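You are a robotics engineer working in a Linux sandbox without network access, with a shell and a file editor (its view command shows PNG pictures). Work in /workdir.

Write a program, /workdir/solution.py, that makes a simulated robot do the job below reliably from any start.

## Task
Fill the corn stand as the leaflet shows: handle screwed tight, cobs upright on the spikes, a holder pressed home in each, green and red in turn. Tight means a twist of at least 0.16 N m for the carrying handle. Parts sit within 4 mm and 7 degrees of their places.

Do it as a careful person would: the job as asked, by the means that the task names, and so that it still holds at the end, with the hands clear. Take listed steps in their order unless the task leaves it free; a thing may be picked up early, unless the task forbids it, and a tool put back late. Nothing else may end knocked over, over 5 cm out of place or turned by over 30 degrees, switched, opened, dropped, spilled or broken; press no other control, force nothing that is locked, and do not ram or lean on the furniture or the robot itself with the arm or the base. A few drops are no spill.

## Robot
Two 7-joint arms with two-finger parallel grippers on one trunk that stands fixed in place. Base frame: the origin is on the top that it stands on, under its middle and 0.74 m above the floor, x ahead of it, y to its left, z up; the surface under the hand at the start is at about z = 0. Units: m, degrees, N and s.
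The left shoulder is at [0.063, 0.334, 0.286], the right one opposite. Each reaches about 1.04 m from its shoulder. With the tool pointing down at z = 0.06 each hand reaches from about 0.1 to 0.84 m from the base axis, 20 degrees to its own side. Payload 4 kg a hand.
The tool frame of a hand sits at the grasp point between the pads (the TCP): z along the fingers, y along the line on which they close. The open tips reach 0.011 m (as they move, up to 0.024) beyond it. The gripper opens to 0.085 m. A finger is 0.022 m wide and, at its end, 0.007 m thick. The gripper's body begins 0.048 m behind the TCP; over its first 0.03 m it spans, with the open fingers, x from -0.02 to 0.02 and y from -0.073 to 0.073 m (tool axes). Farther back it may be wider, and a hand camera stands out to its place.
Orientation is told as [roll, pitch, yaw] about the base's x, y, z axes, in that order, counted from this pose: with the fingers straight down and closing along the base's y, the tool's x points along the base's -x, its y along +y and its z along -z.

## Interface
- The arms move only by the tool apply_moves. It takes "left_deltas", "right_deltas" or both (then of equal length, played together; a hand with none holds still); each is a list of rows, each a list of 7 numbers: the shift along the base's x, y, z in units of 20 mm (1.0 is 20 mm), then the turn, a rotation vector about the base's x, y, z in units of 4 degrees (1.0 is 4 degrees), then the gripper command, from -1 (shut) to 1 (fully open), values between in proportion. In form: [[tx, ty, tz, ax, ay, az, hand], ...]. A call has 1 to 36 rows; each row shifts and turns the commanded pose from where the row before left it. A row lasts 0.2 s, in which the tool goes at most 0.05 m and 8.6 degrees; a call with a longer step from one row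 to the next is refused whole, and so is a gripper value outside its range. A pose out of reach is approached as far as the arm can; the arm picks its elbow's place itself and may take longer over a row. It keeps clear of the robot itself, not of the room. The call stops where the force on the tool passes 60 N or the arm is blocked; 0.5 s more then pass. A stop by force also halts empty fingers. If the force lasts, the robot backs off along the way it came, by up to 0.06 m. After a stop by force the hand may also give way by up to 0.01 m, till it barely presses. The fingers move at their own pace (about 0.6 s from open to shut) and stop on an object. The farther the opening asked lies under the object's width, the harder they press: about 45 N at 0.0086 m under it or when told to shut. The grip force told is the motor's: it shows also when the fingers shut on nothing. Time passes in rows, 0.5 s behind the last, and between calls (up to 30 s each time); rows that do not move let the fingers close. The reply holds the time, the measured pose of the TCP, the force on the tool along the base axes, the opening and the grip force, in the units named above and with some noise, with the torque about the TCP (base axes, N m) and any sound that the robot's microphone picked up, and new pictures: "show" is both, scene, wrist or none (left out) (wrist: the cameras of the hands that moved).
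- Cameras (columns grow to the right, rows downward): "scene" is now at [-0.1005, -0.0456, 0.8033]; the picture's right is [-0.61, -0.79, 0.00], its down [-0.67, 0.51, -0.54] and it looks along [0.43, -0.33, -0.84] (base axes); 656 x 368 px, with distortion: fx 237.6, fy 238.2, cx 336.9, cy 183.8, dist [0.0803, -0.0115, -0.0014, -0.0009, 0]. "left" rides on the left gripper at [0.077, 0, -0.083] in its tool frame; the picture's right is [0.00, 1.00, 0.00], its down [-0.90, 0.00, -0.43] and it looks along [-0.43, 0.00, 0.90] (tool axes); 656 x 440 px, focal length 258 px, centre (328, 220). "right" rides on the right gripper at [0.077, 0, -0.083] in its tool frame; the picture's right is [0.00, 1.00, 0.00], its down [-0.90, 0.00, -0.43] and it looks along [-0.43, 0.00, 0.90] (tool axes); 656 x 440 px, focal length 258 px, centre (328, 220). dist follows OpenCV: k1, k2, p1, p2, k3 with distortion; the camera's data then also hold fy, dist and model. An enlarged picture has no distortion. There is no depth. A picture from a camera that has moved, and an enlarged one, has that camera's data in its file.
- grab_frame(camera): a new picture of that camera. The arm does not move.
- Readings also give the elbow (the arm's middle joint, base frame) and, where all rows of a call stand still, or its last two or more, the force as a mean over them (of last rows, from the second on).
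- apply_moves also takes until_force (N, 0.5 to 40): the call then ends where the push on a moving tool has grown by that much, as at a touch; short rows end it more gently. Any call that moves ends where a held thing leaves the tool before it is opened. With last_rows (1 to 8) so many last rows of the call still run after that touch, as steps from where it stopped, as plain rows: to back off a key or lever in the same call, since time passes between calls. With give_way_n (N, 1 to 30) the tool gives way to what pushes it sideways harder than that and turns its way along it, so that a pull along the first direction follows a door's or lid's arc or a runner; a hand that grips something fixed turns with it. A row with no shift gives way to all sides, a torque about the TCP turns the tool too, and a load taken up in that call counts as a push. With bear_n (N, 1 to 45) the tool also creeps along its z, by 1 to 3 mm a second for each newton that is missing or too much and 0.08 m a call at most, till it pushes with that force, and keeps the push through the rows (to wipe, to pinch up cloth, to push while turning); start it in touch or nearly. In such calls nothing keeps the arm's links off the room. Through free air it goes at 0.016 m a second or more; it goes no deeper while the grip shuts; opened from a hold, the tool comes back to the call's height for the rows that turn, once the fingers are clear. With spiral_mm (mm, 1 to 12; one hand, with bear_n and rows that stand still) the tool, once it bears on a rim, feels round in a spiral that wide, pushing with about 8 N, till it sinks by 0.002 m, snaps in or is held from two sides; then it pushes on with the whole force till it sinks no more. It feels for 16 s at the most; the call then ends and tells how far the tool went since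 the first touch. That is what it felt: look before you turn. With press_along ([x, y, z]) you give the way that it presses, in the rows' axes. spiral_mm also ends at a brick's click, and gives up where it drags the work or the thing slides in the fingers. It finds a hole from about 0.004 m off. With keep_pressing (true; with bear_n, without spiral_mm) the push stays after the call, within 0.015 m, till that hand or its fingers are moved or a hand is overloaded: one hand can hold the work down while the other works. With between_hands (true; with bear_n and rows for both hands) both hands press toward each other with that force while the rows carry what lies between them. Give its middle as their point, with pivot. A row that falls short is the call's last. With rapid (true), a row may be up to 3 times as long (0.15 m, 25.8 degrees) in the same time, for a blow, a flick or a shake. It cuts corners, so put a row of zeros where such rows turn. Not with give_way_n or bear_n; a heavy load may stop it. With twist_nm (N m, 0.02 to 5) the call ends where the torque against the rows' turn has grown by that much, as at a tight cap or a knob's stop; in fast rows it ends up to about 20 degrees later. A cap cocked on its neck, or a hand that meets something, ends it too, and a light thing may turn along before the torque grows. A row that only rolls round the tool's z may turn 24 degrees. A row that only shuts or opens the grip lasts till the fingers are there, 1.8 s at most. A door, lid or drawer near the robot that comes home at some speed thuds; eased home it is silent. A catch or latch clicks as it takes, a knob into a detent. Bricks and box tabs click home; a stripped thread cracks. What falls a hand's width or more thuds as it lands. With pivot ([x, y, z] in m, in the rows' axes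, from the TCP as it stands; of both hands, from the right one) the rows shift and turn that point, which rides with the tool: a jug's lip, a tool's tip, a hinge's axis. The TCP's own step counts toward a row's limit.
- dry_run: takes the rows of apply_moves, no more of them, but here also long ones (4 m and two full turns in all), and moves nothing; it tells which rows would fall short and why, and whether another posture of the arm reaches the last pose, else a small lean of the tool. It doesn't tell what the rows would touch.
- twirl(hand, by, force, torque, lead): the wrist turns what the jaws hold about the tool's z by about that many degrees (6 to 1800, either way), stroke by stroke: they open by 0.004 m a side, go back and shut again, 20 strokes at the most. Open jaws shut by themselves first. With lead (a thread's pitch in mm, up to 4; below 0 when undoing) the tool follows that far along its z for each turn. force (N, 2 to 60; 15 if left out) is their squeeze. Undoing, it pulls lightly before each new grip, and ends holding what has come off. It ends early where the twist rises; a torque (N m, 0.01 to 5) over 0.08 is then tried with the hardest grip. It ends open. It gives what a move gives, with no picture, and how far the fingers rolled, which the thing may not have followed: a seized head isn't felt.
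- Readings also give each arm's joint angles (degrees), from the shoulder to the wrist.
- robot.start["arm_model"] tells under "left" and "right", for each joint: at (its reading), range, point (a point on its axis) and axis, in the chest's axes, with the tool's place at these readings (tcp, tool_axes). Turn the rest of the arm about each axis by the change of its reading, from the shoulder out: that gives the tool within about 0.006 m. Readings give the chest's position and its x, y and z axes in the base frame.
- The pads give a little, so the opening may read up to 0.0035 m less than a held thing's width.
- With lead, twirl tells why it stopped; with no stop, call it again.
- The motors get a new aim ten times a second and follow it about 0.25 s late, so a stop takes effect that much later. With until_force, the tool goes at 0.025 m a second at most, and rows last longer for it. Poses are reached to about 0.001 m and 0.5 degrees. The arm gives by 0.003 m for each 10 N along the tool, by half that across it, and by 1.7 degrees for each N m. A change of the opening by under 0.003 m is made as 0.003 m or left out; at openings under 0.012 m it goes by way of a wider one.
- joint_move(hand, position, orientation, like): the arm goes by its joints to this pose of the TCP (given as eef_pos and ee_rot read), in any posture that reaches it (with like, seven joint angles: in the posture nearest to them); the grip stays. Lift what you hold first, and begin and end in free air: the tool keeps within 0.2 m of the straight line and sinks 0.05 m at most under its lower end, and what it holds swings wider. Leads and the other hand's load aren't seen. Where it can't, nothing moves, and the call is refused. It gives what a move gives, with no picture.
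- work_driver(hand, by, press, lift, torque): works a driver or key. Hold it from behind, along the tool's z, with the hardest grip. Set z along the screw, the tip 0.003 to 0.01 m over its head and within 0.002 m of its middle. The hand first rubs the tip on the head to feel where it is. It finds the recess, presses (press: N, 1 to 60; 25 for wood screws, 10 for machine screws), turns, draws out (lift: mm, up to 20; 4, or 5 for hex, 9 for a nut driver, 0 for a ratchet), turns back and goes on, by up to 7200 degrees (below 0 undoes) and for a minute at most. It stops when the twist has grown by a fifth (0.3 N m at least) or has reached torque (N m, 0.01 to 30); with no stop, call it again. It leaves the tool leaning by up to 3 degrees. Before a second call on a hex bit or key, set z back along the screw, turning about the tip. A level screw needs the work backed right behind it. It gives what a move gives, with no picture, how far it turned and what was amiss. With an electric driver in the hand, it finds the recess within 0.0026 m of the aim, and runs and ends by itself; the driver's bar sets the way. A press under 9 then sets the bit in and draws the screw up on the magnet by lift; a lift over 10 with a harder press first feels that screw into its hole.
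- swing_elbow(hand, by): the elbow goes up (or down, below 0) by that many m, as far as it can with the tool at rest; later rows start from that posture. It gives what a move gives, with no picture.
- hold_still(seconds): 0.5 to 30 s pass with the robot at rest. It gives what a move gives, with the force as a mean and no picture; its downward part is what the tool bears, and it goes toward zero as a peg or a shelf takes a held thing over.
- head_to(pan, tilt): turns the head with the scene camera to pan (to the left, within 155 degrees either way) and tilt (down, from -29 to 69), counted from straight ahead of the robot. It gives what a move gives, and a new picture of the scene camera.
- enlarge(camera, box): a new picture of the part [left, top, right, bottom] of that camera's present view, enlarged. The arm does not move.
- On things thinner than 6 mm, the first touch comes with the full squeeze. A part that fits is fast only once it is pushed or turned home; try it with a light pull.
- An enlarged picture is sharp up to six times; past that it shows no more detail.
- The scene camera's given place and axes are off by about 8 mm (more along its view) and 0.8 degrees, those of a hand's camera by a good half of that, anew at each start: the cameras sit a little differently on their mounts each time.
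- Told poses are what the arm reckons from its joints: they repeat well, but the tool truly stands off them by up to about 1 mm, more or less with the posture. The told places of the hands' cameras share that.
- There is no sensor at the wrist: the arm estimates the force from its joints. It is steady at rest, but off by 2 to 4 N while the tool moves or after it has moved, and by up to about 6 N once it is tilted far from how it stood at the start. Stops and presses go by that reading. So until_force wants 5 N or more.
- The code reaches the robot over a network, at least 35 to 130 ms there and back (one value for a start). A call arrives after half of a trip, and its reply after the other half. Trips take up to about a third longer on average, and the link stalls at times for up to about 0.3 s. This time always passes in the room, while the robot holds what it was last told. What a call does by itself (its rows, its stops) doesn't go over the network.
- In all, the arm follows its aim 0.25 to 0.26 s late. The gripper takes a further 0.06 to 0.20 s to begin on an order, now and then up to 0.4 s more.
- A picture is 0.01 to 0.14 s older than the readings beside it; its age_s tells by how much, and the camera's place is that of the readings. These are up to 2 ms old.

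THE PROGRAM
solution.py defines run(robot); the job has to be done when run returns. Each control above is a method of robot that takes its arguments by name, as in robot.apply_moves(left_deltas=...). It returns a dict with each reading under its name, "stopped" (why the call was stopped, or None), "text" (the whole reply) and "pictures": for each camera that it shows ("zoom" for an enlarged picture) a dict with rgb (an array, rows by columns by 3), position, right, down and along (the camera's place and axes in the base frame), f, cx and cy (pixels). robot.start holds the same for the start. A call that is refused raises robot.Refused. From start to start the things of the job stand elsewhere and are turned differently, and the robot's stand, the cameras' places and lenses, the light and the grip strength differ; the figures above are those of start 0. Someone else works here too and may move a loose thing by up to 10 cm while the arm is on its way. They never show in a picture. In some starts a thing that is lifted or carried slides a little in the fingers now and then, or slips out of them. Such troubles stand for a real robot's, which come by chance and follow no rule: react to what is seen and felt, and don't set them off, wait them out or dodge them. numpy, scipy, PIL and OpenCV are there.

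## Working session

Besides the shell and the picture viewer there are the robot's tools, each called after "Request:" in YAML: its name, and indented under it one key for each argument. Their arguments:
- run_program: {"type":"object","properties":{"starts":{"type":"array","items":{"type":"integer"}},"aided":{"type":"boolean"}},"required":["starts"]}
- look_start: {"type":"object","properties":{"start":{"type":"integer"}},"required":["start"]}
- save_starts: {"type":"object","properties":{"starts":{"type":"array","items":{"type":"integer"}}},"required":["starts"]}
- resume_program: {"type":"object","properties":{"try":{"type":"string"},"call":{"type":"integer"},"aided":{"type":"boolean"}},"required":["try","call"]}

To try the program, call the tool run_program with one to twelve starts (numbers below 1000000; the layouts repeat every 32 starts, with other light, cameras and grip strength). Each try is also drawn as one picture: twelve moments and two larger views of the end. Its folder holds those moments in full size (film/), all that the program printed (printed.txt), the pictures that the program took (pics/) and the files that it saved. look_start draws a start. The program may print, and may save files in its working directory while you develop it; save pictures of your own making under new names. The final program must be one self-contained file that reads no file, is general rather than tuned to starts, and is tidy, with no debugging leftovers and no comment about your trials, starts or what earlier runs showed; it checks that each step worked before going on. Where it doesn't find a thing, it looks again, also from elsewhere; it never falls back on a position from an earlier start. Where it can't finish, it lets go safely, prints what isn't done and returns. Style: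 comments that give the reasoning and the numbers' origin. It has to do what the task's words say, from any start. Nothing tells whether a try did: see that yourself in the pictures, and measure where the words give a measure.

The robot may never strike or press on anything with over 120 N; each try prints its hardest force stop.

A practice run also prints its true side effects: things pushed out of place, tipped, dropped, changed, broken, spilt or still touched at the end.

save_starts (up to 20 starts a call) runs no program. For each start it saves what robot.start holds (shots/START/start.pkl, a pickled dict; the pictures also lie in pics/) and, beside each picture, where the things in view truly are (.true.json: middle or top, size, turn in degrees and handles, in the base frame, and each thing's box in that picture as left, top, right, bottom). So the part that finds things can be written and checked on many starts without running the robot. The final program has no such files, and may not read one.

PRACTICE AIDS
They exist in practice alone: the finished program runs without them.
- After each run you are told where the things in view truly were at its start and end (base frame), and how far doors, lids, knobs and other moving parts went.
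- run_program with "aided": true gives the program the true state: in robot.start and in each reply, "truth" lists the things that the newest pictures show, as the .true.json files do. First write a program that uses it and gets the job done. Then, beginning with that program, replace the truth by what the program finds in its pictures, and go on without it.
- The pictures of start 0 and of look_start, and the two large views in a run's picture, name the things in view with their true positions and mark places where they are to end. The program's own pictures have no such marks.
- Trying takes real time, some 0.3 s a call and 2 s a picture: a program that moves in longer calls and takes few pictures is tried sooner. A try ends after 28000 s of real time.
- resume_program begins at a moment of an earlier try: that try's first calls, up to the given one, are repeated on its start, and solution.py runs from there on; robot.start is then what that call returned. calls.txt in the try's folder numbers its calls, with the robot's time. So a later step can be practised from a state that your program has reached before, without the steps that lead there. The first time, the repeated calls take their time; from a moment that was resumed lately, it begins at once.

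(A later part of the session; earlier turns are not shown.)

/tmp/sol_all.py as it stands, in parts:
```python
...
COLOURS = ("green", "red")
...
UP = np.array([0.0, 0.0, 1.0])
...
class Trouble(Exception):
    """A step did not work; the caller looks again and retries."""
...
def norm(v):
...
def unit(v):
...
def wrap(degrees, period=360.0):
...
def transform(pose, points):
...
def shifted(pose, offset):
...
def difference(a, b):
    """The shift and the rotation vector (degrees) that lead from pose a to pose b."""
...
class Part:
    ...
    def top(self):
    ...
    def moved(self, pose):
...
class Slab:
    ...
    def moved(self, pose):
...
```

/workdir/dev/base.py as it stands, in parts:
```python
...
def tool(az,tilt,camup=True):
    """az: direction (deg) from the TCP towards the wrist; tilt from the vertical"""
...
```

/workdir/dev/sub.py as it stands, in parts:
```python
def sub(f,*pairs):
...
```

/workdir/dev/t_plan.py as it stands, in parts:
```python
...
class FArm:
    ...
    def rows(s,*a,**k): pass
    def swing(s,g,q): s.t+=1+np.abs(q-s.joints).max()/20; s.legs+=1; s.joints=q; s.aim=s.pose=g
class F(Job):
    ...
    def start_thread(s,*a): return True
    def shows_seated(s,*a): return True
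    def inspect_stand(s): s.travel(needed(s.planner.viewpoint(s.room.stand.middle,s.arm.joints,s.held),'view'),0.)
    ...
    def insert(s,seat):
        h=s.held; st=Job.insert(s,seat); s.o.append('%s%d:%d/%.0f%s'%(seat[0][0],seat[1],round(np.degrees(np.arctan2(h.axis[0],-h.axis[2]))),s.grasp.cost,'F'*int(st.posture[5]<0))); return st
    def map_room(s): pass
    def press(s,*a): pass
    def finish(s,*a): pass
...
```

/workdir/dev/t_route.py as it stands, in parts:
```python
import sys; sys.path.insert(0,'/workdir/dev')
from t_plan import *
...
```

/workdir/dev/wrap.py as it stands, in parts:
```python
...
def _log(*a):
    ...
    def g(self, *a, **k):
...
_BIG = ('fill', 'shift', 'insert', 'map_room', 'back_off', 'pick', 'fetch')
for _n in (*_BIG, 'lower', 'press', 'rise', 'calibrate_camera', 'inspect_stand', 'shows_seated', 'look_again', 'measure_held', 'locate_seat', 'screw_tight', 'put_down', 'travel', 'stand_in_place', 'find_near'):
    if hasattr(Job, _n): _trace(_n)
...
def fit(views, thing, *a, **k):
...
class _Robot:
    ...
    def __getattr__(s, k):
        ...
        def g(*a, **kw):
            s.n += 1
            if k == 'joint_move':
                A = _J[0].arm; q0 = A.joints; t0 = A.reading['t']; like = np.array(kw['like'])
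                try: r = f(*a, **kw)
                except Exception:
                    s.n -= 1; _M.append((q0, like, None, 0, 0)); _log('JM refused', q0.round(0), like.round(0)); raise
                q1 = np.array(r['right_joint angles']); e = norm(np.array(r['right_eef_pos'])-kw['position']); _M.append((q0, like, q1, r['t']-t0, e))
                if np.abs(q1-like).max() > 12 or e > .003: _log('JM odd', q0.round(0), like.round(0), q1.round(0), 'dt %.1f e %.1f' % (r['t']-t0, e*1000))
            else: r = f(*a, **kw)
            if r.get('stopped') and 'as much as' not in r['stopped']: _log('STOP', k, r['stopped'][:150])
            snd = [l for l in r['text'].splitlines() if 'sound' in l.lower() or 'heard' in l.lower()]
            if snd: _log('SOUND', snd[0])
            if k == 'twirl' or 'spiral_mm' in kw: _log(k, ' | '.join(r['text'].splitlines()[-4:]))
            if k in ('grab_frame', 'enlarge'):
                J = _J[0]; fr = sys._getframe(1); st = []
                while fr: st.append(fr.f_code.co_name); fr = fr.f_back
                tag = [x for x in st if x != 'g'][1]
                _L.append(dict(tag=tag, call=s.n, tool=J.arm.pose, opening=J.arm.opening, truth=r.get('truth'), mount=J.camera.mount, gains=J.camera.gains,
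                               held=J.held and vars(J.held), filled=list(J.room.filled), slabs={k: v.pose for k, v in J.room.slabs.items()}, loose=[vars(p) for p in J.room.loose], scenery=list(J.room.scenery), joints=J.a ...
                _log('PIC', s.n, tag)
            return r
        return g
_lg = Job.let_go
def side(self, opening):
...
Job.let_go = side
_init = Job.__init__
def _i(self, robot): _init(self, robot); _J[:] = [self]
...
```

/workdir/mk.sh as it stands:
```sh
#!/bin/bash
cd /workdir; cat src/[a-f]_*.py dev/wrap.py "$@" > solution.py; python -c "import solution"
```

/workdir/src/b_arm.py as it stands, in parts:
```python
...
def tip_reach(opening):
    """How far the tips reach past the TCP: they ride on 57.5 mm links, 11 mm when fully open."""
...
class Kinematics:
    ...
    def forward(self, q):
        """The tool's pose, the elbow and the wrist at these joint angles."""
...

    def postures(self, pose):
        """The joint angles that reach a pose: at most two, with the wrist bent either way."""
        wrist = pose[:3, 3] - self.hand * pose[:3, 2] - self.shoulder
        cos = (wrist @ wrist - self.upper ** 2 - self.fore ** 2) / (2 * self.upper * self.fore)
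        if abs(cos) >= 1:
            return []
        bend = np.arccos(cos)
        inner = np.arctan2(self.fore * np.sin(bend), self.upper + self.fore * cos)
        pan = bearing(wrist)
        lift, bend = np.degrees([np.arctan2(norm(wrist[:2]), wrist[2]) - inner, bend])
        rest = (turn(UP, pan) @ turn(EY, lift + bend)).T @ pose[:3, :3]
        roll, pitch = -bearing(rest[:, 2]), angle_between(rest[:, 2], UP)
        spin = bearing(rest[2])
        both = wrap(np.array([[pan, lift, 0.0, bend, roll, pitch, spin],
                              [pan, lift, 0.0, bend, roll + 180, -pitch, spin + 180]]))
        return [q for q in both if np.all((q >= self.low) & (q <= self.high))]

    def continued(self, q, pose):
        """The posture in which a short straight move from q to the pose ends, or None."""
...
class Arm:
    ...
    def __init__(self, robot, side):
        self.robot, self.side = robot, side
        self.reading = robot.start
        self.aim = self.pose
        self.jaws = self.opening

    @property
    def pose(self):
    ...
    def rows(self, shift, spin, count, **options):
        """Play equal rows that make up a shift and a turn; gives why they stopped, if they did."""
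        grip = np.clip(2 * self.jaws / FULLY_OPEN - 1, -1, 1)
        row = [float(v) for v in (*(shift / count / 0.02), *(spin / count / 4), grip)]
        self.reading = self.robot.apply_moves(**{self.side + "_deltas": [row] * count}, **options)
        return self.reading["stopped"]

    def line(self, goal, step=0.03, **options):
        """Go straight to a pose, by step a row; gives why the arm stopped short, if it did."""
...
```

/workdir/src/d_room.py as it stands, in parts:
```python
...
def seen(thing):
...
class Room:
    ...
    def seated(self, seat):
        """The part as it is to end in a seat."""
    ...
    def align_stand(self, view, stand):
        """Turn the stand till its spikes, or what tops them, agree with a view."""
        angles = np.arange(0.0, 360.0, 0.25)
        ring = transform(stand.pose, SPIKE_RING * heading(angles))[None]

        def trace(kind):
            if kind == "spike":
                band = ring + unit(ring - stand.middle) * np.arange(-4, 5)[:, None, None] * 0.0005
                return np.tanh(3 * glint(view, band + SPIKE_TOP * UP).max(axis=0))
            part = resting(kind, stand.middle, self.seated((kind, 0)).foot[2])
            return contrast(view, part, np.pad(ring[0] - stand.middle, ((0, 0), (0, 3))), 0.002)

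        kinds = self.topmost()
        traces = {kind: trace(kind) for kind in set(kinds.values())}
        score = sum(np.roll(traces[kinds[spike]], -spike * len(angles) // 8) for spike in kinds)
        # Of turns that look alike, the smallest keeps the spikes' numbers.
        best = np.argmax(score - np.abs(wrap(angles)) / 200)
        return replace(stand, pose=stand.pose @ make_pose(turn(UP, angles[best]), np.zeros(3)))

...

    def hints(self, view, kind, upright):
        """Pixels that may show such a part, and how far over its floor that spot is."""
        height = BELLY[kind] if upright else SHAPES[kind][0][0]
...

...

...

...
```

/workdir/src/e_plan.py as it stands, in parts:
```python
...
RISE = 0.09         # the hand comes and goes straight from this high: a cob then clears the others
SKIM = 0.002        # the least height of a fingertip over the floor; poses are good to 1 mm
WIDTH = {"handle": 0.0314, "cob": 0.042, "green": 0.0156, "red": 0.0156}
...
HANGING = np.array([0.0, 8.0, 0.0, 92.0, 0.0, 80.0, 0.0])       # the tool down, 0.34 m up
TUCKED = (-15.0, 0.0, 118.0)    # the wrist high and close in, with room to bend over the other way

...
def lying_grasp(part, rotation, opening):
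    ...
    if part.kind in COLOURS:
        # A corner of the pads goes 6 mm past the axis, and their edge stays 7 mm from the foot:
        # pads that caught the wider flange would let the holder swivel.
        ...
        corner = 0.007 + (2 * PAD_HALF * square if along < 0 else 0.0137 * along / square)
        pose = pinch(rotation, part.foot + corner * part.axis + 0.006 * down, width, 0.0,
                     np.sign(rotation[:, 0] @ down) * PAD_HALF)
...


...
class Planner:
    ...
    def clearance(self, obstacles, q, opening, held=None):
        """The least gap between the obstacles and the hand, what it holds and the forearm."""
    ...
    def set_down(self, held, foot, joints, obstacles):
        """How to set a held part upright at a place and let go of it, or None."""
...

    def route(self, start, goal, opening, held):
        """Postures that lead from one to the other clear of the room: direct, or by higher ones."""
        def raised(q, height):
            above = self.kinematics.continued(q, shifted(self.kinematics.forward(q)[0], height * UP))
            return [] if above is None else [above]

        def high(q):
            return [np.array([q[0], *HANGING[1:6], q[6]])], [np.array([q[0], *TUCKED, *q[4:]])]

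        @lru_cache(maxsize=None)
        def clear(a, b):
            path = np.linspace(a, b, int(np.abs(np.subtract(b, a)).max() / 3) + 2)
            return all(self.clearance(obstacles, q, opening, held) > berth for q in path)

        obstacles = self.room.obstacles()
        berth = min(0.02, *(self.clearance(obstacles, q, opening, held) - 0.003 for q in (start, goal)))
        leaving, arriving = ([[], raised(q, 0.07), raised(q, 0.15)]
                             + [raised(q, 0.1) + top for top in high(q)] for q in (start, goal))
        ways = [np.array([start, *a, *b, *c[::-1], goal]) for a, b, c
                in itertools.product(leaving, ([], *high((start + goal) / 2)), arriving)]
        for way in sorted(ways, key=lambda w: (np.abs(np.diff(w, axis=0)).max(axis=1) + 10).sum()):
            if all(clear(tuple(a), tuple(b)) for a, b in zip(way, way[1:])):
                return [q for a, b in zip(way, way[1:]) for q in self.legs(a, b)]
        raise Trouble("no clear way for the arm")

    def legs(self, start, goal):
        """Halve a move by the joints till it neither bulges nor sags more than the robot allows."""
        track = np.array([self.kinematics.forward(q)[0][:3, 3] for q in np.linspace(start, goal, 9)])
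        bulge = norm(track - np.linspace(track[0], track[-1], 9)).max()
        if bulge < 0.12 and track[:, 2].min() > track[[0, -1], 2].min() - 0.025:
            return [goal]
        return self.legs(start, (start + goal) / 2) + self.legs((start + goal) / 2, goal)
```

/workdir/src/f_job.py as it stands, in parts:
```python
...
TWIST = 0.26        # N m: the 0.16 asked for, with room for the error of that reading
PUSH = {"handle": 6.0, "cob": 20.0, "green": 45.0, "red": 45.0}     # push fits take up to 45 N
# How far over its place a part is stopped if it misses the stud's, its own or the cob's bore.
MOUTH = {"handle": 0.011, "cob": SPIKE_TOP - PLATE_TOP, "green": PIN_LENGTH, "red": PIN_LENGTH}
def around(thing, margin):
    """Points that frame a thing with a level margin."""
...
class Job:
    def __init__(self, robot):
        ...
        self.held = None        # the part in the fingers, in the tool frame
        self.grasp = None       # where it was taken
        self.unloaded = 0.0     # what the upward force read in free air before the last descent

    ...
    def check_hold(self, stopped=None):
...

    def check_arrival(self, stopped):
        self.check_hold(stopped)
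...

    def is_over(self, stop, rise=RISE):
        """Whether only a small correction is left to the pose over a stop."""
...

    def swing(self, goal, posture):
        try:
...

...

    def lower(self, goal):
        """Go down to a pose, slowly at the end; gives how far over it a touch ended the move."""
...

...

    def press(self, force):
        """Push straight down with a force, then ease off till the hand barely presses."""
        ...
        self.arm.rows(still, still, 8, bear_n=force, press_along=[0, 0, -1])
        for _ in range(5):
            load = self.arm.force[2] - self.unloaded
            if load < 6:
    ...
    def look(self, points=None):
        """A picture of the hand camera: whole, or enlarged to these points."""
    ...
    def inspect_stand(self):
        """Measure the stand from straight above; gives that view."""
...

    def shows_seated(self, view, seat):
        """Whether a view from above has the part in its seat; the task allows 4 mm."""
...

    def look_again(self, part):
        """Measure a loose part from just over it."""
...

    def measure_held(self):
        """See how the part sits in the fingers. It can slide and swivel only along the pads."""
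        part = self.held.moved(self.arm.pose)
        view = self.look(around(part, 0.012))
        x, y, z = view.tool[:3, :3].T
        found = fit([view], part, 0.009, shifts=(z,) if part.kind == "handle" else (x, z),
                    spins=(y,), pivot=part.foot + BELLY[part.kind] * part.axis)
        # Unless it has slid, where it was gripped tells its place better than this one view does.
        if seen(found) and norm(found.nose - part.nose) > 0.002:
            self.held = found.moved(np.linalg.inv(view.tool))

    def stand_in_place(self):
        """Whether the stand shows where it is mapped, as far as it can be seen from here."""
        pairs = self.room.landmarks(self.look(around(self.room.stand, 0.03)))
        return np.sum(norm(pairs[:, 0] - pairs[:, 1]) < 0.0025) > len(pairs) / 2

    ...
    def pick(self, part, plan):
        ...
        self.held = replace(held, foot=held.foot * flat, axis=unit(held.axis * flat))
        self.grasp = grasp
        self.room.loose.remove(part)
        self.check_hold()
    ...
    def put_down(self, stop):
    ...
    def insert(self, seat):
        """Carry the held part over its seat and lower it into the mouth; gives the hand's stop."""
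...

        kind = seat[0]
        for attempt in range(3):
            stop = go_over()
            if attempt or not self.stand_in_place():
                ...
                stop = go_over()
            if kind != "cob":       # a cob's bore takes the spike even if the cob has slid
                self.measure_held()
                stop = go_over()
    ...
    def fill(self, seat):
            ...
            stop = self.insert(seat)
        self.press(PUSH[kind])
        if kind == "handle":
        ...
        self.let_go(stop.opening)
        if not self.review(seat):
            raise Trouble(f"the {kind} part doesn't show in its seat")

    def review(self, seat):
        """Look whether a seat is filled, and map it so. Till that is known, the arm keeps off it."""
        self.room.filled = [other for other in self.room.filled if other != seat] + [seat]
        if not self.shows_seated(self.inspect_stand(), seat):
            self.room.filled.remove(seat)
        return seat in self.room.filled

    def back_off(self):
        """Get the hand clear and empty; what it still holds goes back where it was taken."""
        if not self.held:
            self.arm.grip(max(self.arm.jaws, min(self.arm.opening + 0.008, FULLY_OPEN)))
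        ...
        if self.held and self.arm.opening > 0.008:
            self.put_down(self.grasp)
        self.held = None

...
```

```bash
cd /workdir/dev && cat > /tmp/t.py <<'E'
import sys; sys.path.insert(0,'/workdir/dev')
from sub import sub
sub('d_room.py',('np.abs(wrap(angles)) / 200','np.abs(wrap(angles)) / 45'))
sub('b_arm.py',
('''        self.jaws = self.opening
''','''        self.jaws = self.opening
        self.snapped = False    # whether a push fit was heard to go home
'''),
('''        return self.reading["stopped"]

    def line''','''        self.snapped |= "snap" in self.reading["text"]
        return self.reading["stopped"]

    def line'''))
sub('e_plan.py',
('SKIM = 0.002 ','SKIM = 0.001 '),
('goes 6 mm past the axis','goes 7 mm past the axis'),('+ 0.006 * down','+ 0.007 * down'),
(('    def route(self','    def legs('),'''    def route(self, start, goal, opening, held):
        """Postures that lead from one to the other clear of the room: direct, or by higher ones."""
        def raised(q, height):
            above = self.kinematics.continued(q, shifted(self.kinematics.forward(q)[0], height * UP))
            return [] if above is None else [above]

        def high(q):
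            tucked = np.array([q[0], *TUCKED, *q[4:]])
            return [[top] for top in (*np.linspace(q, tucked, 5)[1:], (q[0], *HANGING[1:6], q[6]))]

        @lru_cache(maxsize=None)
        def effort(a, b):
            # Seconds at 20 degrees a second; a part is carried by a short and low way, too.
            length = norm(np.diff(self.kinematics.track(a, b), axis=0)).sum()
            return 0.5 + np.abs(np.subtract(b, a)).max() / 20 + 20 * length * bool(held)

        @lru_cache(maxsize=None)
        def clear(a, b):
            path = np.linspace(a, b, int(np.abs(np.subtract(b, a)).max() / 3) + 2)
            return all(self.clearance(obstacles, q, opening, held) > berth for q in path)

        obstacles = self.room.obstacles()
        berth = min(0.02, *(self.clearance(obstacles, q, opening, held) - 0.003 for q in (start, goal)))
        leaving, arriving = ([[], raised(q, 0.07), raised(q, 0.15)]
                             + [raised(q, 0.07) + top for top in high(q)] for q in (start, goal))
        ways = [list(map(tuple, (start, *a, *b, *c[::-1], goal))) for a, b, c
                in itertools.product(leaving, [[], *high((start + goal) / 2)], arriving)]
        for way in sorted(ways, key=lambda way: sum(map(effort, way, way[1:]))):
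            if all(map(clear, way, way[1:])):
                return [q for a, b in zip(way, way[1:]) for q in self.legs(np.array(a), np.array(b))]
        raise Trouble("no clear way for the arm")

'''),
('''        track = np.array([self.kinematics.forward(q)[0][:3, 3] for q in np.linspace(start, goal, 9)])
        bulge = norm(track - np.linspace(track[0], track[-1], 9)).max()
''','''        track = self.kinematics.track(start, goal)
        bulge = norm(track - np.linspace(track[0], track[-1], len(track))).max()
'''))
sub('b_arm.py',('''    def postures(self, pose):''','''    def track(self, start, goal):
        """Points that the TCP passes while the joints turn evenly from one posture to another."""
        return np.array([self.forward(q)[0][:3, 3] for q in np.linspace(start, goal, 9)])

    def postures(self, pose):'''))
sub('f_job.py',
(('PUSH = {','# How far over'),'''# N, rising till a snap is heard: push fits take up to 45, but more than needed only slides the pads.
PUSHES = {"handle": [6], "cob": [20], "green": range(15, 46, 6), "red": range(15, 46, 6)}
'''),
('''        self.grasp = None       # where it was taken
''','''        self.origin = None      # that part as it was before it was taken
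        self.grasp = None       # and the stop at which it was
'''),
(('    def check_arrival','    def is_over'),'''    def check_arrival(self, stopped, within=0.004):
        self.check_hold(stopped)
        if stopped or norm(difference(self.arm.aim, self.arm.pose)[0]) > within:
            self.arm.aim = self.arm.pose
            raise Trouble(stopped or "the arm fell short")

'''),
(('    def swing(self','    def lower'),'''    def swing(self, start, posture, goal=None):
        """Go from one posture to the next by the joints; goal is the exact pose, if that matters."""
        goal = self.kinematics.forward(posture)[0] if goal is None else goal
        try:
            self.check_arrival(self.arm.swing(goal, posture), 0.02)
        except self.robot.Refused:
            # It may refuse to pass the straight wrist. That stretch is narrowed down to a line.
            if np.abs(posture - start).max() < 12:
                self.check_arrival(self.arm.line(goal, 0.015), 0.02)
            else:
                self.swing(start, (start + posture) / 2)
                self.swing((start + posture) / 2, posture, goal)

    def travel(self, stop, rise=RISE):
        """Go to the pose over a stop."""
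        goal, start = shifted(stop.pose, rise * UP), self.arm.joints
        if self.is_over(stop, rise):
            return self.check_arrival(self.arm.line(goal))
        for posture in self.planner.route(start, stop.posture, self.arm.opening, self.held)[:-1]:
            self.swing(start, posture)
            start = posture
        self.swing(start, stop.posture, goal)
        self.check_arrival(None)

'''),
(('    def press(self','        for _ in range(5):\n            load'),'''    def press(self, forces):
        """Push straight down with these forces, then ease off till the hand barely presses."""
        still = np.zeros(3)
        for force in forces:
            if not self.arm.snapped:
                self.arm.rows(still, still, 6, bear_n=force, press_along=[0, 0, -1])
'''),
(('    def shows_seated','    def look_again'),'''    def review(self, seat):
        """Look whether a seat is filled, and map it so; gives how far off its middle the part is."""
        # Till that is known, the arm has to keep off it.
        self.room.filled = [other for other in self.room.filled if other != seat] + [seat]
        offset = self.room.offset_in(self.inspect_stand(), seat)
        if offset == np.inf:
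            self.room.filled.remove(seat)
        return offset

'''),
(('    def review(self, seat):\n        """Look whether a seat is filled, and map it so. Till','    def back_off'),''),
(('    def measure_held(self','    def stand_in_place'),'''    def measure_held(self):
        """See how the part sits in the fingers. It can slide and swivel only along the pads."""
        part = self.held.moved(self.arm.pose)
        view = self.look(around(part, 0.012))
        across = view.tool[:3, 1]
        # One view hardly tells distance, so it is fitted along one line only. Those that are
        # carried upright slide along their axes; a holder is seen nearly from its top.
        slide = unit(np.cross(across, part.middle - view.eye)) if part.kind in COLOURS else part.axis
        pads = transform(view.tool, (tip_reach(view.opening) - 0.015) * UP)
        found = fit([view], part, 0.009, shifts=[slide], spins=[across], pivot=pads)
        # Unless it has slid, where it was gripped tells its place better than this one view does.
        if seen(found) and norm(found.nose - part.nose) > 0.002:
            self.held = found.moved(np.linalg.inv(view.tool))

'''),
('''        self.grasp = grasp
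''','''        self.origin, self.grasp = part, grasp
'''),
('''            if kind != "cob":       # a cob's bore takes the spike even if the cob has slid
''','''            if attempt or kind != "cob":    # a cob finds its spike from 5 mm off
'''),
('''        kind = seat[0]
        if seat in self.room.filled:
''','''        kind, again = seat[0], seat in self.room.filled
        self.arm.snapped = False
        if again:
'''),
('self.press(PUSH[kind])','self.press(PUSHES[kind])'),
('''        if not self.review(seat):
''','''        if kind in COLOURS and not (self.arm.snapped or again):
            raise Trouble(f"the {kind} holder didn't snap home")
        if self.review(seat) > 0.003:       # the task allows 4 mm
'''),
('''            self.put_down(self.grasp)
''','''            upright = self.origin.upright and self.planner.set_down(
                self.held, self.origin.foot, self.arm.joints, self.room.obstacles(self.origin))
            self.put_down(upright or self.grasp)
'''),
)
sub('d_room.py',('''    def hints(self''','''    def offset_in(self, view, seat):
        """How far off its seat a view from above shows the part; infinite if the seat is empty."""
        wanted = self.seated(seat)
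        found = fit([view], wanted, 0.006)
        # A part matches by over 0.6 here, the edges of its neighbours alone by under 0.5.
        return norm(found.foot - wanted.foot) if found.match > 0.55 else np.inf

    def hints(self'''))
sub('/workdir/dev/t_plan.py',("    def shows_seated(s,*a): return True","    def review(s,seat): s.room.filled.append(seat); s.inspect_stand(); return 0"),
("    def press(s,*a): pass","    def press(s,*a): s.arm.snapped=True"),
("    def swing(s,g,q): s.t+=","    def swing(s,g,q): s.z=max(s.z,g[2,3]); s.t+="),("s.t=0;","s.t=s.z=0;"),
("h=s.held; st=","h=s.held; s.arm.z=0; st="),("'F'*int(st.posture[5]<0)","'z%.0f'%(s.arm.z*100)*int(s.arm.z>.25)"))
sub('/workdir/dev/wrap.py',("'shows_seated'","'review'"),(("_lg = Job.let_go","_init = Job"),""),
("            if snd: _log('SOUND', snd[0])","            if snd: _log('SOUND', snd[0], kw.get('bear_n', ''))"))
E
python /tmp/t.py; cat t_rooms.py; time python t_route.py 8 9
```

```text
from rl import *
from multiprocessing import Pool
import os
def one(r):
    V=survey(int(r.split('start')[1]),r[:3]) if r[:3]<'014' else list(itertools.islice(rviews(r,['survey']),6))
    R=Room(np.array([.06,-.33,.286])); R.map_furniture(V); R.map_parts(V,ALL_SEATS)
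    print(r,[sum(p.kind==k for p in R.loose) for k in SHAPES],end='; ',flush=True)
    return int(r.split('start')[1])%32,R
cv2.setNumThreads(1); D=pickle.load(open('rooms.pkl','rb')) if os.path.exists('rooms.pkl') else {}
D.update(Pool(2).map(one,[r for a in sys.argv[1:] for r in runs(a)])); pickle.dump(D,open('rooms.pkl','wb'))
8 cpu 66 t 434 h0:0/1 c4:50/3z31 c3:35/2z53 c5:-20/2z31 c6:-20/1 c2:-20/1 c1:0/1 c7:-20/1 c0:-20/4 g4:62/1z34 r3:62/1z44 SHIFTr(0) r5:62/1z55 SHIFTr(7) r7:62/1z34 g6:57/2 r1:67/4z55 SHIFTg(1) g2:62/1z54
9 cpu 76 t 333 c3:0/1 c4:0/0z34 c5:0/0z35 c6:0/0z26 c1:-20/1 c0:-20/1 c7:-20/3 r7:67/1z34 r5:72/1 g6:62/1 g0:62/1z56 SHIFTr(0) r1:62/1z32 g4:62/1 SHIFTr(3) r3:67/1z26 SHIFTg(0) g2:62/1z44
real	1m17.434s
user	2m22.023s
sys	0m0.173s
```

```bash
cd /workdir/dev && sed -i 's/TUCKED = (-15.0, 0.0, 118.0)/TUCKED = (-14.0, 0.0, 132.0)/' ../src/e_plan.py && python t_rooms.py '019*' && echo && time python t_route.py 8 6 19 5 2>&1 | sed 's/ c[0-9]:[-0-9]*\/[0-9]//g'; cd ..; ./mk.sh
```

```text
019_start37 [1, 8, 4, 4]; 019_start34 [1, 8, 4, 4]; 019_start38 [1, 8, 4, 4]; 019_start39 [1, 8, 4, 4]; 019_start40 [1, 8, 4, 4]; 019_start62 [1, 8, 4, 4]; 
8 cpu 61 t 426 h0:0/1z31z49z31z31 g4:62/1z34 r3:62/1z33 SHIFTr(6) r7:62/1z40 g2:57/2 SHIFTg(1) g6:62/1z40 r1:62/1z41 SHIFTr(0) r5:62/1z40
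6 cpu 104 t 345z25z25z34 r5:62/1 SHIFTg(0) g2:62/1z38 r7:62/1 SHIFTr(0) r3:62/1z26 SHIFTg(1) g0:62/1z34 SHIFTr(1) r1:62/1z27 SHIFTg(7) g6:62/1 SHIFTg(0) g4:62/1
19 cpu 74 t 377z31z31z34 SHIFTr(5)z31 g4:67/1 r1:62/1z38 g2:72/1z39 SHIFTg(0) g0:62/1z34 r7:62/1z35 r5:67/1z27 SHIFTg(2) g6:62/1z36 SHIFTr(0) r3:62/1z26
5 cpu 60 t 429z32z35 SHIFTc(2)z40 g6:62/1 r3:62/1 g2:77/2z37 SHIFTr(0) r1:62/1z41 SHIFTg(0) g0:62/1z45 SHIFTr(0) r5:62/1z40 SHIFTg(0) g4:62/1z33 SHIFTr(2) r7:67/1
real	2m44.998s
user	4m57.634s
sys	0m0.211s
```

Request:
run_program:
  starts: [64,65,66,67,68,69,70,71,72]
  aided: true

```text
start 64: the program ran to its end; ended at 1300 s after 548 calls; force stops 0; side effects: none; picture: runs/020_start64/film.png
truly, at the start (base frame, m): corn stand middle [0.338, -0.382, 0.02], turned -5.0 degrees; corn cob middle [0.192, -0.054, 0.038], turned -88.0 degrees; corn cob middle [0.194, -0.122, 0.038], turned -48.0 degrees; corn cob middle [0.197, -0.19, 0.038], turned -8.0 degrees; corn cob middle [0.274, -0.051, 0.038], turned 32.0 degrees; corn cob middle [0.279, -0.187, 0.038], turned 72.0 degrees; corn cob middle [0.356, -0.048, 0.038], turned 112.0 degrees; corn cob middle [0.358, -0.116, 0.038], turned 152.0 degrees; corn cob middle [0.361, -0.184, 0.038], turned -168.0 degrees; carrying handle middle [0.37, -0.61, 0.101], turned 90.0 degrees; green corn holder middle [0.078, -0.517, 0.01], turned -102.0 degrees; green corn holder middle [0.171, -0.395, 0.01], turned -7.0 degrees; green corn holder middle [0.48, -0.603, 0.01], turned -100.0 degrees; green corn holder middle [0.089, -0.445, 0.01], turned -148.0 degrees; red corn holder middle [0.164, -0.63, 0.01], turned -171.0 degrees; red corn holder middle [0.14, -0.724, 0.01],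 turned 161.0 degrees
truly, at the end (base frame, m): corn stand middle [0.338, -0.382, 0.02], turned -5.0 degrees; corn cob middle [0.287, -0.322, 0.042], turned -153.0 degrees; corn cob middle [0.397, -0.333, 0.042], turned -103.0 degrees; corn cob middle [0.415, -0.39, 0.042], turned 17.0 degrees; corn cob middle [0.344, -0.305, 0.042], turned 72.0 degrees; corn cob middle [0.388, -0.443, 0.042], turned 63.0 degrees; corn cob middle [0.331, -0.46, 0.042], turned 48.0 degrees; corn cob middle [0.278, -0.433, 0.042], turned -38.0 degrees; corn cob middle [0.259, -0.376, 0.042], turned 167.0 degrees; carrying handle middle [0.338, -0.382, 0.093], turned 103.0 degrees; green corn holder middle [0.331, -0.46, 0.085], turned -132.0 degrees; green corn holder middle [0.344, -0.305, 0.085], turned 124.0 degrees; green corn holder middle [0.259, -0.376, 0.085], turned -111.0 degrees; green corn holder middle [0.415, -0.39, 0.085], turned -103.0 degrees; red corn holder middle [0.388, -0.443, 0.085], turned -148.0 degrees; red corn holder middle [0.397, -0.333, 0.085], turned 61.0 degrees
Done.
t 1300 cpu 121 pics 83

start 65: the program ran to its end; ended at 1174 s after 517 calls; force stops 0; side effects: none; picture: runs/020_start65/film.png
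truly, at the start (base frame, m): corn stand middle [0.31, -0.57, 0.02], turned -90.0 degrees; corn cob middle [0.278, -0.255, 0.038], turned -92.0 degrees; corn cob middle [0.276, -0.323, 0.038], turned -52.0 degrees; corn cob middle [0.274, -0.391, 0.038], turned -12.0 degrees; corn cob middle [0.36, -0.258, 0.038], turned 28.0 degrees; corn cob middle [0.356, -0.394, 0.038], turned 68.0 degrees; corn cob middle [0.442, -0.26, 0.038], turned 108.0 degrees; corn cob middle [0.44, -0.328, 0.038], turned 148.0 degrees; corn cob middle [0.438, -0.396, 0.038], turned -172.0 degrees; carrying handle middle [0.37, -0.81, 0.101], turned 90.0 degrees; green corn holder middle [0.473, -0.525, 0.01], turned 3.0 degrees; green corn holder middle [0.118, -0.941, 0.01], turned -118.0 degrees; green corn holder middle [0.141, -0.812, 0.01], turned -114.0 degrees; green corn holder middle [0.453, -0.775, 0.01], turned -45.0 degrees; red corn holder middle [0.255, -0.832, 0.033], turned -144.0 degrees; red corn holder middle [0.31, -0.939, 0.01], turned 57.0 degrees
truly, at the end (base frame, m): corn stand middle [0.31, -0.57, 0.02], turned -90.0 degrees; corn cob middle [0.388, -0.569, 0.042], turned -167.0 degrees; corn cob middle [0.366, -0.625, 0.042], turned 9.0 degrees; corn cob middle [0.365, -0.514, 0.042], turned 13.0 degrees; corn cob middle [0.309, -0.491, 0.042], turned -11.0 degrees; corn cob middle [0.256, -0.626, 0.042], turned 53.0 degrees; corn cob middle [0.254, -0.515, 0.042], turned 69.0 degrees; corn cob middle [0.31, -0.649, 0.042], turned 98.0 degrees; corn cob middle [0.231, -0.57, 0.042], turned 138.0 degrees; carrying handle middle [0.31, -0.57, 0.093], turned 153.0 degrees; green corn holder middle [0.231, -0.57, 0.085], turned -168.0 degrees; green corn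 holder middle [0.309, -0.491, 0.085], turned 71.0 degrees; green corn holder middle [0.388, -0.569, 0.085], turned 42.0 degrees; green corn holder middle [0.31, -0.649, 0.085], turned -139.0 degrees; red corn holder middle [0.256, -0.626, 0.085], turned -104.0 degrees; red corn holder middle [0.365, -0.514, 0.085], turned 79.0 degrees
Trouble: the cob part slipped out of the fingers
Done.
t 1174 cpu 129 pics 86

start 66: the program ran to its end; ended at 1197 s after 518 calls; force stops 0; side effects: none; picture: runs/020_start66/film.png
truly, at the start (base frame, m): corn stand middle [0.31, -0.37, 0.02], turned -90.0 degrees; corn cob middle [0.203, -0.042, 0.038], turned -89.0 degrees; corn cob middle [0.204, -0.11, 0.038], turned -49.0 degrees; corn cob middle [0.206, -0.178, 0.038], turned -9.0 degrees; corn cob middle [0.285, -0.041, 0.038], turned 31.0 degrees; corn cob middle [0.288, -0.177, 0.038], turned 71.0 degrees; corn cob middle [0.367, -0.039, 0.038], turned 111.0 degrees; corn cob middle [0.368, -0.107, 0.038], turned 151.0 degrees; corn cob middle [0.37, -0.175, 0.038], turned -169.0 degrees; carrying handle middle [0.37, -0.61, 0.101], turned 90.0 degrees; green corn holder middle [0.144, -0.463, 0.01], turned -147.0 degrees; green corn holder middle [0.513, -0.568, 0.01], turned -100.0 degrees; green corn holder middle [0.152, -0.686, 0.01], turned -122.0 degrees; green corn holder middle [0.128, -0.556, 0.01], turned -166.0 degrees; red corn holder middle [0.061, -0.519, 0.01], turned -101.0 degrees; red corn holder middle [0.152, -0.392, 0.01], turned 142.0 degrees
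truly, at the end (base frame, m): corn stand middle [0.31, -0.37, 0.02], turned -90.0 degrees; corn cob middle [0.31, -0.291, 0.042], turned -158.0 degrees; corn cob middle [0.387, -0.37, 0.042], turned -144.0 degrees; corn cob middle [0.364, -0.425, 0.042], turned 6.0 degrees; corn cob middle [0.309, -0.447, 0.042], turned -34.0 degrees; corn cob middle [0.365, -0.314, 0.042], turned 72.0 degrees; corn cob middle [0.254, -0.314, 0.042], turned -132.0 degrees; corn cob middle [0.254, -0.425, 0.042], turned 136.0 degrees; corn cob middle [0.232, -0.369, 0.042], turned 167.0 degrees; carrying handle middle [0.31, -0.37, 0.093], turned 153.0 degrees; green corn holder middle [0.232, -0.369, 0.085], turned 88.0 degrees; green corn holder middle [0.31, -0.291, 0.085], turned 111.0 degrees; green corn holder middle [0.309, -0.447, 0.085], turned -155.0 degrees; green corn holder middle [0.387, -0.37, 0.085], turned -102.0 degrees; red corn holder middle [0.365, -0.314, 0.085], turned 129.0 degrees; red corn holder middle [0.364, -0.425, 0.085], turned -107.0 degrees
Trouble: the hand met something on its way down
Done.
t 1196 cpu 127 pics 85

start 67: the program ran to its end; ended at 1464 s after 699 calls; force stops 0; side effects: none; picture: runs/020_start67/film.png
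truly, at the start (base frame, m): corn stand middle [0.31, -0.57, 0.02], turned -90.0 degrees; corn cob middle [0.238, -0.237, 0.038], turned -90.0 degrees; corn cob middle [0.238, -0.305, 0.038], turned -50.0 degrees; corn cob middle [0.238, -0.373, 0.038], turned -10.0 degrees; corn cob middle [0.32, -0.237, 0.038], turned 30.0 degrees; corn cob middle [0.32, -0.373, 0.038], turned 70.0 degrees; corn cob middle [0.402, -0.237, 0.038], turned 110.0 degrees; corn cob middle [0.402, -0.305, 0.038], turned 150.0 degrees; corn cob middle [0.402, -0.373, 0.038], turned -170.0 degrees; carrying handle middle [0.37, -0.81, 0.101], turned 90.0 degrees; green corn holder middle [0.146, -0.626, 0.01], turned -60.0 degrees; green corn holder middle [0.222, -0.948, 0.01], turned -62.0 degrees; green corn holder middle [0.079, -0.79, 0.01], turned -143.0 degrees; green corn holder middle [0.297, -0.739, 0.033], turned 130.0 degrees; red corn holder middle [0.465, -0.597, 0.01], turned -34.0 degrees; red corn holder middle [0.082, -0.704, 0.01], turned -172.0 degrees
truly, at the end (base frame, m): corn stand middle [0.311, -0.57, 0.02], turned -90.0 degrees; corn cob middle [0.366, -0.514, 0.042], turned -125.0 degrees; corn cob middle [0.366, -0.625, 0.042], turned -170.0 degrees; corn cob middle [0.389, -0.569, 0.042], turned -25.0 degrees; corn cob middle [0.255, -0.625, 0.042], turned 60.0 degrees; corn cob middle [0.311, -0.648, 0.042], turned 85.0 degrees; corn cob middle [0.233, -0.57, 0.042], turned 105.0 degrees; corn cob middle [0.255, -0.516, 0.042], turned 105.0 degrees; corn cob middle [0.311, -0.493, 0.042], turned 151.0 degrees; carrying handle middle [0.311, -0.57, 0.093], turned 152.0 degrees; green corn holder middle [0.311, -0.648, 0.085], turned -124.0 degrees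; green corn holder middle [0.233, -0.57, 0.085], turned -178.0 degrees; green corn holder middle [0.389, -0.569, 0.085], turned 61.0 degrees; green corn holder middle [0.311, -0.765, 0.042], turned -164.0 degrees; red corn holder middle [0.255, -0.516, 0.085], turned -158.0 degrees; red corn holder middle [0.366, -0.625, 0.085], turned -138.0 degrees
Trouble: the green part slipped out of the fingers
Trouble: the green part slipped out of the fingers
Trouble: found no green part
Trouble: found no green part
Trouble: the hand met something on its way down
Trouble: found no green part
Trouble: the hand met something on its way down
Trouble: found no green part
Trouble: the hand met something on its way down
Trouble: found no green part
Not done: giving up [('green', 2)]
t 1464 cpu 189 pics 150

start 68: the program ran to its end; ended at 1130 s after 455 calls; force stops 0; side effects: none; picture: runs/020_start68/film.png
truly, at the start (base frame, m): corn stand middle [0.308, -0.366, 0.02], turned -90.0 degrees; corn cob middle [0.277, -0.06, 0.038], turned -88.0 degrees; corn cob middle [0.28, -0.128, 0.038], turned -48.0 degrees; corn cob middle [0.283, -0.196, 0.038], turned -8.0 degrees; corn cob middle [0.359, -0.056, 0.038], turned 32.0 degrees; corn cob middle [0.365, -0.192, 0.038], turned 72.0 degrees; corn cob middle [0.441, -0.053, 0.038], turned 112.0 degrees; corn cob middle [0.444, -0.121, 0.038], turned 152.0 degrees; corn cob middle [0.447, -0.189, 0.038], turned -168.0 degrees; carrying handle middle [0.37, -0.61, 0.101], turned 90.0 degrees; green corn holder middle [0.468, -0.531, 0.01], turned -89.0 degrees; green corn holder middle [0.475, -0.393, 0.01], turned 179.0 degrees; green corn holder middle [0.377, -0.773, 0.01], turned -126.0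 degrees; green corn holder middle [0.178, -0.549, 0.01], turned 164.0 degrees; red corn holder middle [0.305, -0.542, 0.033], turned 90.0 degrees; red corn holder middle [0.24, -0.811, 0.01], turned -110.0 degrees
truly, at the end (base frame, m): corn stand middle [0.308, -0.366, 0.02], turned -90.0 degrees; corn cob middle [0.277, -0.06, 0.038], turned -88.0 degrees; corn cob middle [0.253, -0.311, 0.042], turned -28.0 degrees; corn cob middle [0.283, -0.196, 0.038], turned -8.0 degrees; corn cob middle [0.359, -0.056, 0.038], turned 32.0 degrees; corn cob middle [0.365, -0.192, 0.038], turned 72.0 degrees; corn cob middle [0.441, -0.053, 0.038], turned 112.0 degrees; corn cob middle [0.444, -0.121, 0.038], turned 152.0 degrees; corn cob middle [0.23, -0.366, 0.042], turned 172.0 degrees; carrying handle middle [0.308, -0.366, 0.093], turned 154.0 degrees; green corn holder middle [0.468, -0.531, 0.01], turned -89.0 degrees; green corn holder middle [0.475, -0.393, 0.01], turned 179.0 degrees; green corn holder middle [0.377, -0.773, 0.01], turned -126.0 degrees; red corn holder middle [0.305, -0.542, 0.033], turned 90.0 degrees; red corn holder middle [0.24, -0.811, 0.01], turned -110.0 degrees; red corn holder middle [0.09, -0.717, 0.01], turned 148.0 degrees
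Trouble: the cob part doesn't show in its seat
Trouble: the cob part doesn't show in its seat
Trouble: the cob part doesn't show in its seat
Trouble: the cob part doesn't show in its seat
Trouble: the cob part doesn't show in its seat
Trouble: the cob part doesn't show in its seat
Trouble: the cob part doesn't show in its seat
Trouble: the cob part doesn't show in its seat
Trouble: the cob part doesn't show in its seat
Trouble: the cob part doesn't show in its seat
Not done: giving up [('cob', 0), ('cob', 1), ('cob', 2), ('cob', 3), ('cob', 5), ('cob', 6), ('cob', 7), ('green', 0), ('red', 1), ('green', 2), ('red', 3), ('green', 4), ('red', 5), ('green', 6), ('red', 7)]
t 1130 cpu 200 pics 117

start 69: the program ran to its end; ended at 1338 s after 582 calls; force stops 0; side effects: none; picture: runs/020_start69/film.png
truly, at the start (base frame, m): corn stand middle [0.09, -0.634, 0.02], turned -90.0 degrees; corn cob middle [0.198, -0.296, 0.038], turned -98.0 degrees; corn cob middle [0.188, -0.364, 0.038], turned -58.0 degrees; corn cob middle [0.178, -0.431, 0.038], turned -18.0 degrees; corn cob middle [0.279, -0.309, 0.038], turned 22.0 degrees; corn cob middle [0.259, -0.443, 0.038], turned 62.0 degrees; corn cob middle [0.361, -0.321, 0.038], turned 102.0 degrees; corn cob middle [0.351, -0.388, 0.038], turned 142.0 degrees; corn cob middle [0.341, -0.455, 0.038], turned -178.0 degrees; carrying handle middle [0.32, -0.86, 0.101], turned 90.0 degrees; green corn holder middle [0.247, -0.536, 0.01], turned -116.0 degrees; green corn holder middle [0.316, -0.655, 0.01], turned 100.0 degrees; green corn holder middle [0.378, -0.724, 0.01], turned 104.0 degrees; green corn holder middle [0.342, -1.022, 0.01], turned 77.0 degrees; red corn holder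 middle [0.288, -0.719, 0.01], turned 82.0 degrees; red corn holder middle [0.269, -0.993, 0.01], turned -75.0 degrees
truly, at the end (base frame, m): corn stand middle [0.091, -0.634, 0.02], turned -90.0 degrees; corn cob middle [0.012, -0.633, 0.042], turned 37.0 degrees; corn cob middle [0.035, -0.688, 0.042], turned -73.0 degrees; corn cob middle [0.09, -0.712, 0.042], turned -78.0 degrees; corn cob middle [0.17, -0.634, 0.042], turned 21.0 degrees; corn cob middle [0.146, -0.69, 0.042], turned 41.0 degrees; corn cob middle [0.092, -0.556, 0.042], turned 32.0 degrees; corn cob middle [0.147, -0.579, 0.042], turned -100.0 degrees; corn cob middle [0.035, -0.579, 0.042], turned 112.0 degrees; carrying handle middle [0.091, -0.634, 0.093], turned 24.0 degrees; green corn holder middle [0.169, -0.634, 0.085], turned 22.0 degrees; green corn holder middle [0.012, -0.633, 0.085], turned 178.0 degrees; green corn holder middle [0.092, -0.556, 0.085], turned 29.0 degrees; green corn holder middle [0.09, -0.712, 0.085], turned 179.0 degrees; red corn holder middle [0.035, -0.688, 0.085], turned 161.0 degrees; red corn holder middle [0.035, -0.579, 0.085], turned -160.0 degrees
Done.
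t 1338 cpu 109 pics 84

start 70: the program ran to its end; ended at 1420 s after 632 calls; force stops 0; side effects: none; picture: runs/020_start70/film.png
truly, at the start (base frame, m): corn stand middle [0.31, -0.57, 0.02], turned -90.0 degrees; corn cob middle [0.219, -0.254, 0.038], turned -90.0 degrees; corn cob middle [0.219, -0.322, 0.038], turned -50.0 degrees; corn cob middle [0.218, -0.39, 0.038], turned -10.0 degrees; corn cob middle [0.301, -0.255, 0.038], turned 30.0 degrees; corn cob middle [0.3, -0.391, 0.038], turned 70.0 degrees; corn cob middle [0.383, -0.255, 0.038], turned 110.0 degrees; corn cob middle [0.383, -0.323, 0.038], turned 150.0 degrees; corn cob middle [0.382, -0.391, 0.038], turned -170.0 degrees; carrying handle middle [0.37, -0.81, 0.101], turned 90.0 degrees; green corn holder middle [0.462, -0.627, 0.01], turned -71.0 degrees; green corn holder middle [0.472, -0.834, 0.01], turned -36.0 degrees; green corn holder middle [0.335, -0.702, 0.01], turned -67.0 degrees; green corn holder middle [0.244, -0.981, 0.01], turned -32.0 degrees; red corn holder middle [0.459, -0.526, 0.01], turned 38.0 degrees; red corn holder middle [0.097, -0.598, 0.01], turned 70.0 degrees
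truly, at the end (base frame, m): corn stand middle [0.31, -0.57, 0.02], turned -90.0 degrees; corn cob middle [0.366, -0.514, 0.042], turned -125.0 degrees; corn cob middle [0.367, -0.625, 0.042], turned -20.0 degrees; corn cob middle [0.389, -0.569, 0.042], turned -45.0 degrees; corn cob middle [0.256, -0.625, 0.042], turned -75.0 degrees; corn cob middle [0.311, -0.648, 0.042], turned 80.0 degrees; corn cob middle [0.233, -0.57, 0.042], turned 94.0 degrees; corn cob middle [0.311, -0.491, 0.042], turned 145.0 degrees; corn cob middle [0.256, -0.515, 0.042], turned -170.0 degrees; carrying handle middle [0.31, -0.57, 0.093], turned 153.0 degrees; green corn holder middle [0.389, -0.569, 0.085], turned 89.0 degrees; green corn holder middle [0.311, -0.491, 0.085], turned 90.0 degrees; green corn holder middle [0.311, -0.648, 0.085], turned -123.0 degrees; green corn holder middle [0.233, -0.57, 0.085], turned -178.0 degrees; red corn holder middle [0.256, -0.625, 0.085], turned -170.0 degrees; red corn holder middle [0.366, -0.514, 0.085], turned 72.0 degrees
Trouble: the cob part slipped out of the fingers
Trouble: the cob part slipped out of the fingers
Done.
t 1419 cpu 195 pics 104

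start 71: the program ran to its end; ended at 1381 s after 622 calls; force stops 0; side effects: none; picture: runs/020_start71/film.png
truly, at the start (base frame, m): corn stand middle [0.31, -0.57, 0.02], turned -90.0 degrees; corn cob middle [0.274, -0.243, 0.038], turned -92.0 degrees; corn cob middle [0.271, -0.311, 0.038], turned -52.0 degrees; corn cob middle [0.268, -0.379, 0.038], turned -12.0 degrees; corn cob middle [0.356, -0.247, 0.038], turned 28.0 degrees; corn cob middle [0.35, -0.383, 0.038], turned 68.0 degrees; corn cob middle [0.438, -0.25, 0.038], turned 108.0 degrees; corn cob middle [0.435, -0.318, 0.038], turned 148.0 degrees; corn cob middle [0.432, -0.386, 0.038], turned -172.0 degrees; carrying handle middle [0.37, -0.81, 0.101], turned 90.0 degrees; green corn holder middle [0.139, -0.727, 0.01], turned -176.0 degrees; green corn holder middle [0.476, -0.609, 0.01], turned -121.0 degrees; green corn holder middle [0.167, -0.81, 0.01], turned 38.0 degrees; green corn holder middle [0.307, -0.954, 0.01], turned -55.0 degrees; red corn holder middle [0.464, -0.52, 0.01], turned -145.0 degrees; red corn holder middle [0.472, -0.691, 0.01], turned 73.0 degrees
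truly, at the end (base frame, m): corn stand middle [0.296, -0.562, 0.02], turned -90.0 degrees; corn cob middle [0.352, -0.506, 0.042], turned -127.0 degrees; corn cob middle [0.352, -0.617, 0.042], turned -142.0 degrees; corn cob middle [0.374, -0.561, 0.042], turned -27.0 degrees; corn cob middle [0.242, -0.506, 0.042], turned -32.0 degrees; corn cob middle [0.296, -0.641, 0.042], turned 78.0 degrees; corn cob middle [0.297, -0.484, 0.042], turned 58.0 degrees; corn cob middle [0.241, -0.618, 0.042], turned 177.0 degrees; corn cob middle [0.218, -0.563, 0.042], turned -178.0 degrees; carrying handle middle [0.296, -0.562, 0.093], turned 143.0 degrees; green corn holder middle [0.218, -0.563, 0.086], turned -162.0 degrees; green corn holder middle [0.297, -0.484, 0.085], turned 85.0 degrees; green corn holder middle [0.296, -0.641, 0.085], turned -130.0 degrees; green corn holder middle [0.374, -0.561, 0.085], turned 85.0 degrees; red corn holder middle [0.241, -0.618, 0.085], turned -178.0 degrees; red corn holder middle [0.352, -0.506, 0.085], turned 89.0 degrees
Trouble: the handle part doesn't go into its seat
Done.
t 1381 cpu 147 pics 99

start 72: the program ran to its end; ended at 1376 s after 581 calls; force stops 0; side effects: none; picture: runs/020_start72/film.png
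truly, at the start (base frame, m): corn stand middle [0.26, -0.37, 0.02], turned -90.0 degrees; corn cob middle [0.16, -0.064, 0.038], turned -89.0 degrees; corn cob middle [0.161, -0.132, 0.038], turned -49.0 degrees; corn cob middle [0.161, -0.2, 0.038], turned -9.0 degrees; corn cob middle [0.242, -0.063, 0.038], turned 31.0 degrees; corn cob middle [0.243, -0.199, 0.038], turned 71.0 degrees; corn cob middle [0.324, -0.062, 0.038], turned 111.0 degrees; corn cob middle [0.325, -0.13, 0.038], turned 151.0 degrees; corn cob middle [0.325, -0.198, 0.038], turned -169.0 degrees; carrying handle middle [0.32, -0.61, 0.101], turned 90.0 degrees; green corn holder middle [0.06, -0.705, 0.01], turned -168.0 degrees; green corn holder middle [0.414, -0.415, 0.01], turned 154.0 degrees; red corn holder middle [0.354, -0.742, 0.01], turned -35.0 degrees; red corn holder middle [0.04, -0.601, 0.01], turned 163.0 degrees; red corn holder middle [0.406, -0.564, 0.01], turned -65.0 degrees; red corn holder middle [0.304, -0.494, 0.01], turned 147.0 degrees
truly, at the end (base frame, m): corn stand middle [0.26, -0.369, 0.02], turned -90.0 degrees; corn cob middle [0.26, -0.291, 0.042], turned -104.0 degrees; corn cob middle [0.315, -0.424, 0.042], turned -76.0 degrees; corn cob middle [0.338, -0.369, 0.042], turned 16.0 degrees; corn cob middle [0.204, -0.425, 0.042], turned -64.0 degrees; corn cob middle [0.205, -0.314, 0.042], turned -178.0 degrees; corn cob middle [0.316, -0.314, 0.042], turned 66.0 degrees; corn cob middle [0.26, -0.448, 0.042], turned 171.0 degrees; corn cob middle [0.182, -0.369, 0.042], turned 166.0 degrees; carrying handle middle [0.26, -0.369, 0.093], turned 159.0 degrees; green corn holder middle [0.182, -0.369, 0.085], turned 73.0 degrees; green corn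 holder middle [0.26, -0.291, 0.085], turned 131.0 degrees; green corn holder middle [0.26, -0.448, 0.085], turned -128.0 degrees; green corn holder middle [0.338, -0.369, 0.085], turned 51.0 degrees; red corn holder middle [0.315, -0.424, 0.085], turned -122.0 degrees; red corn holder middle [0.205, -0.314, 0.085], turned 111.0 degrees
Trouble: the cob part slipped out of the fingers
Trouble: the red part slipped out of the fingers
Done.
t 1375 cpu 148 pics 97
```

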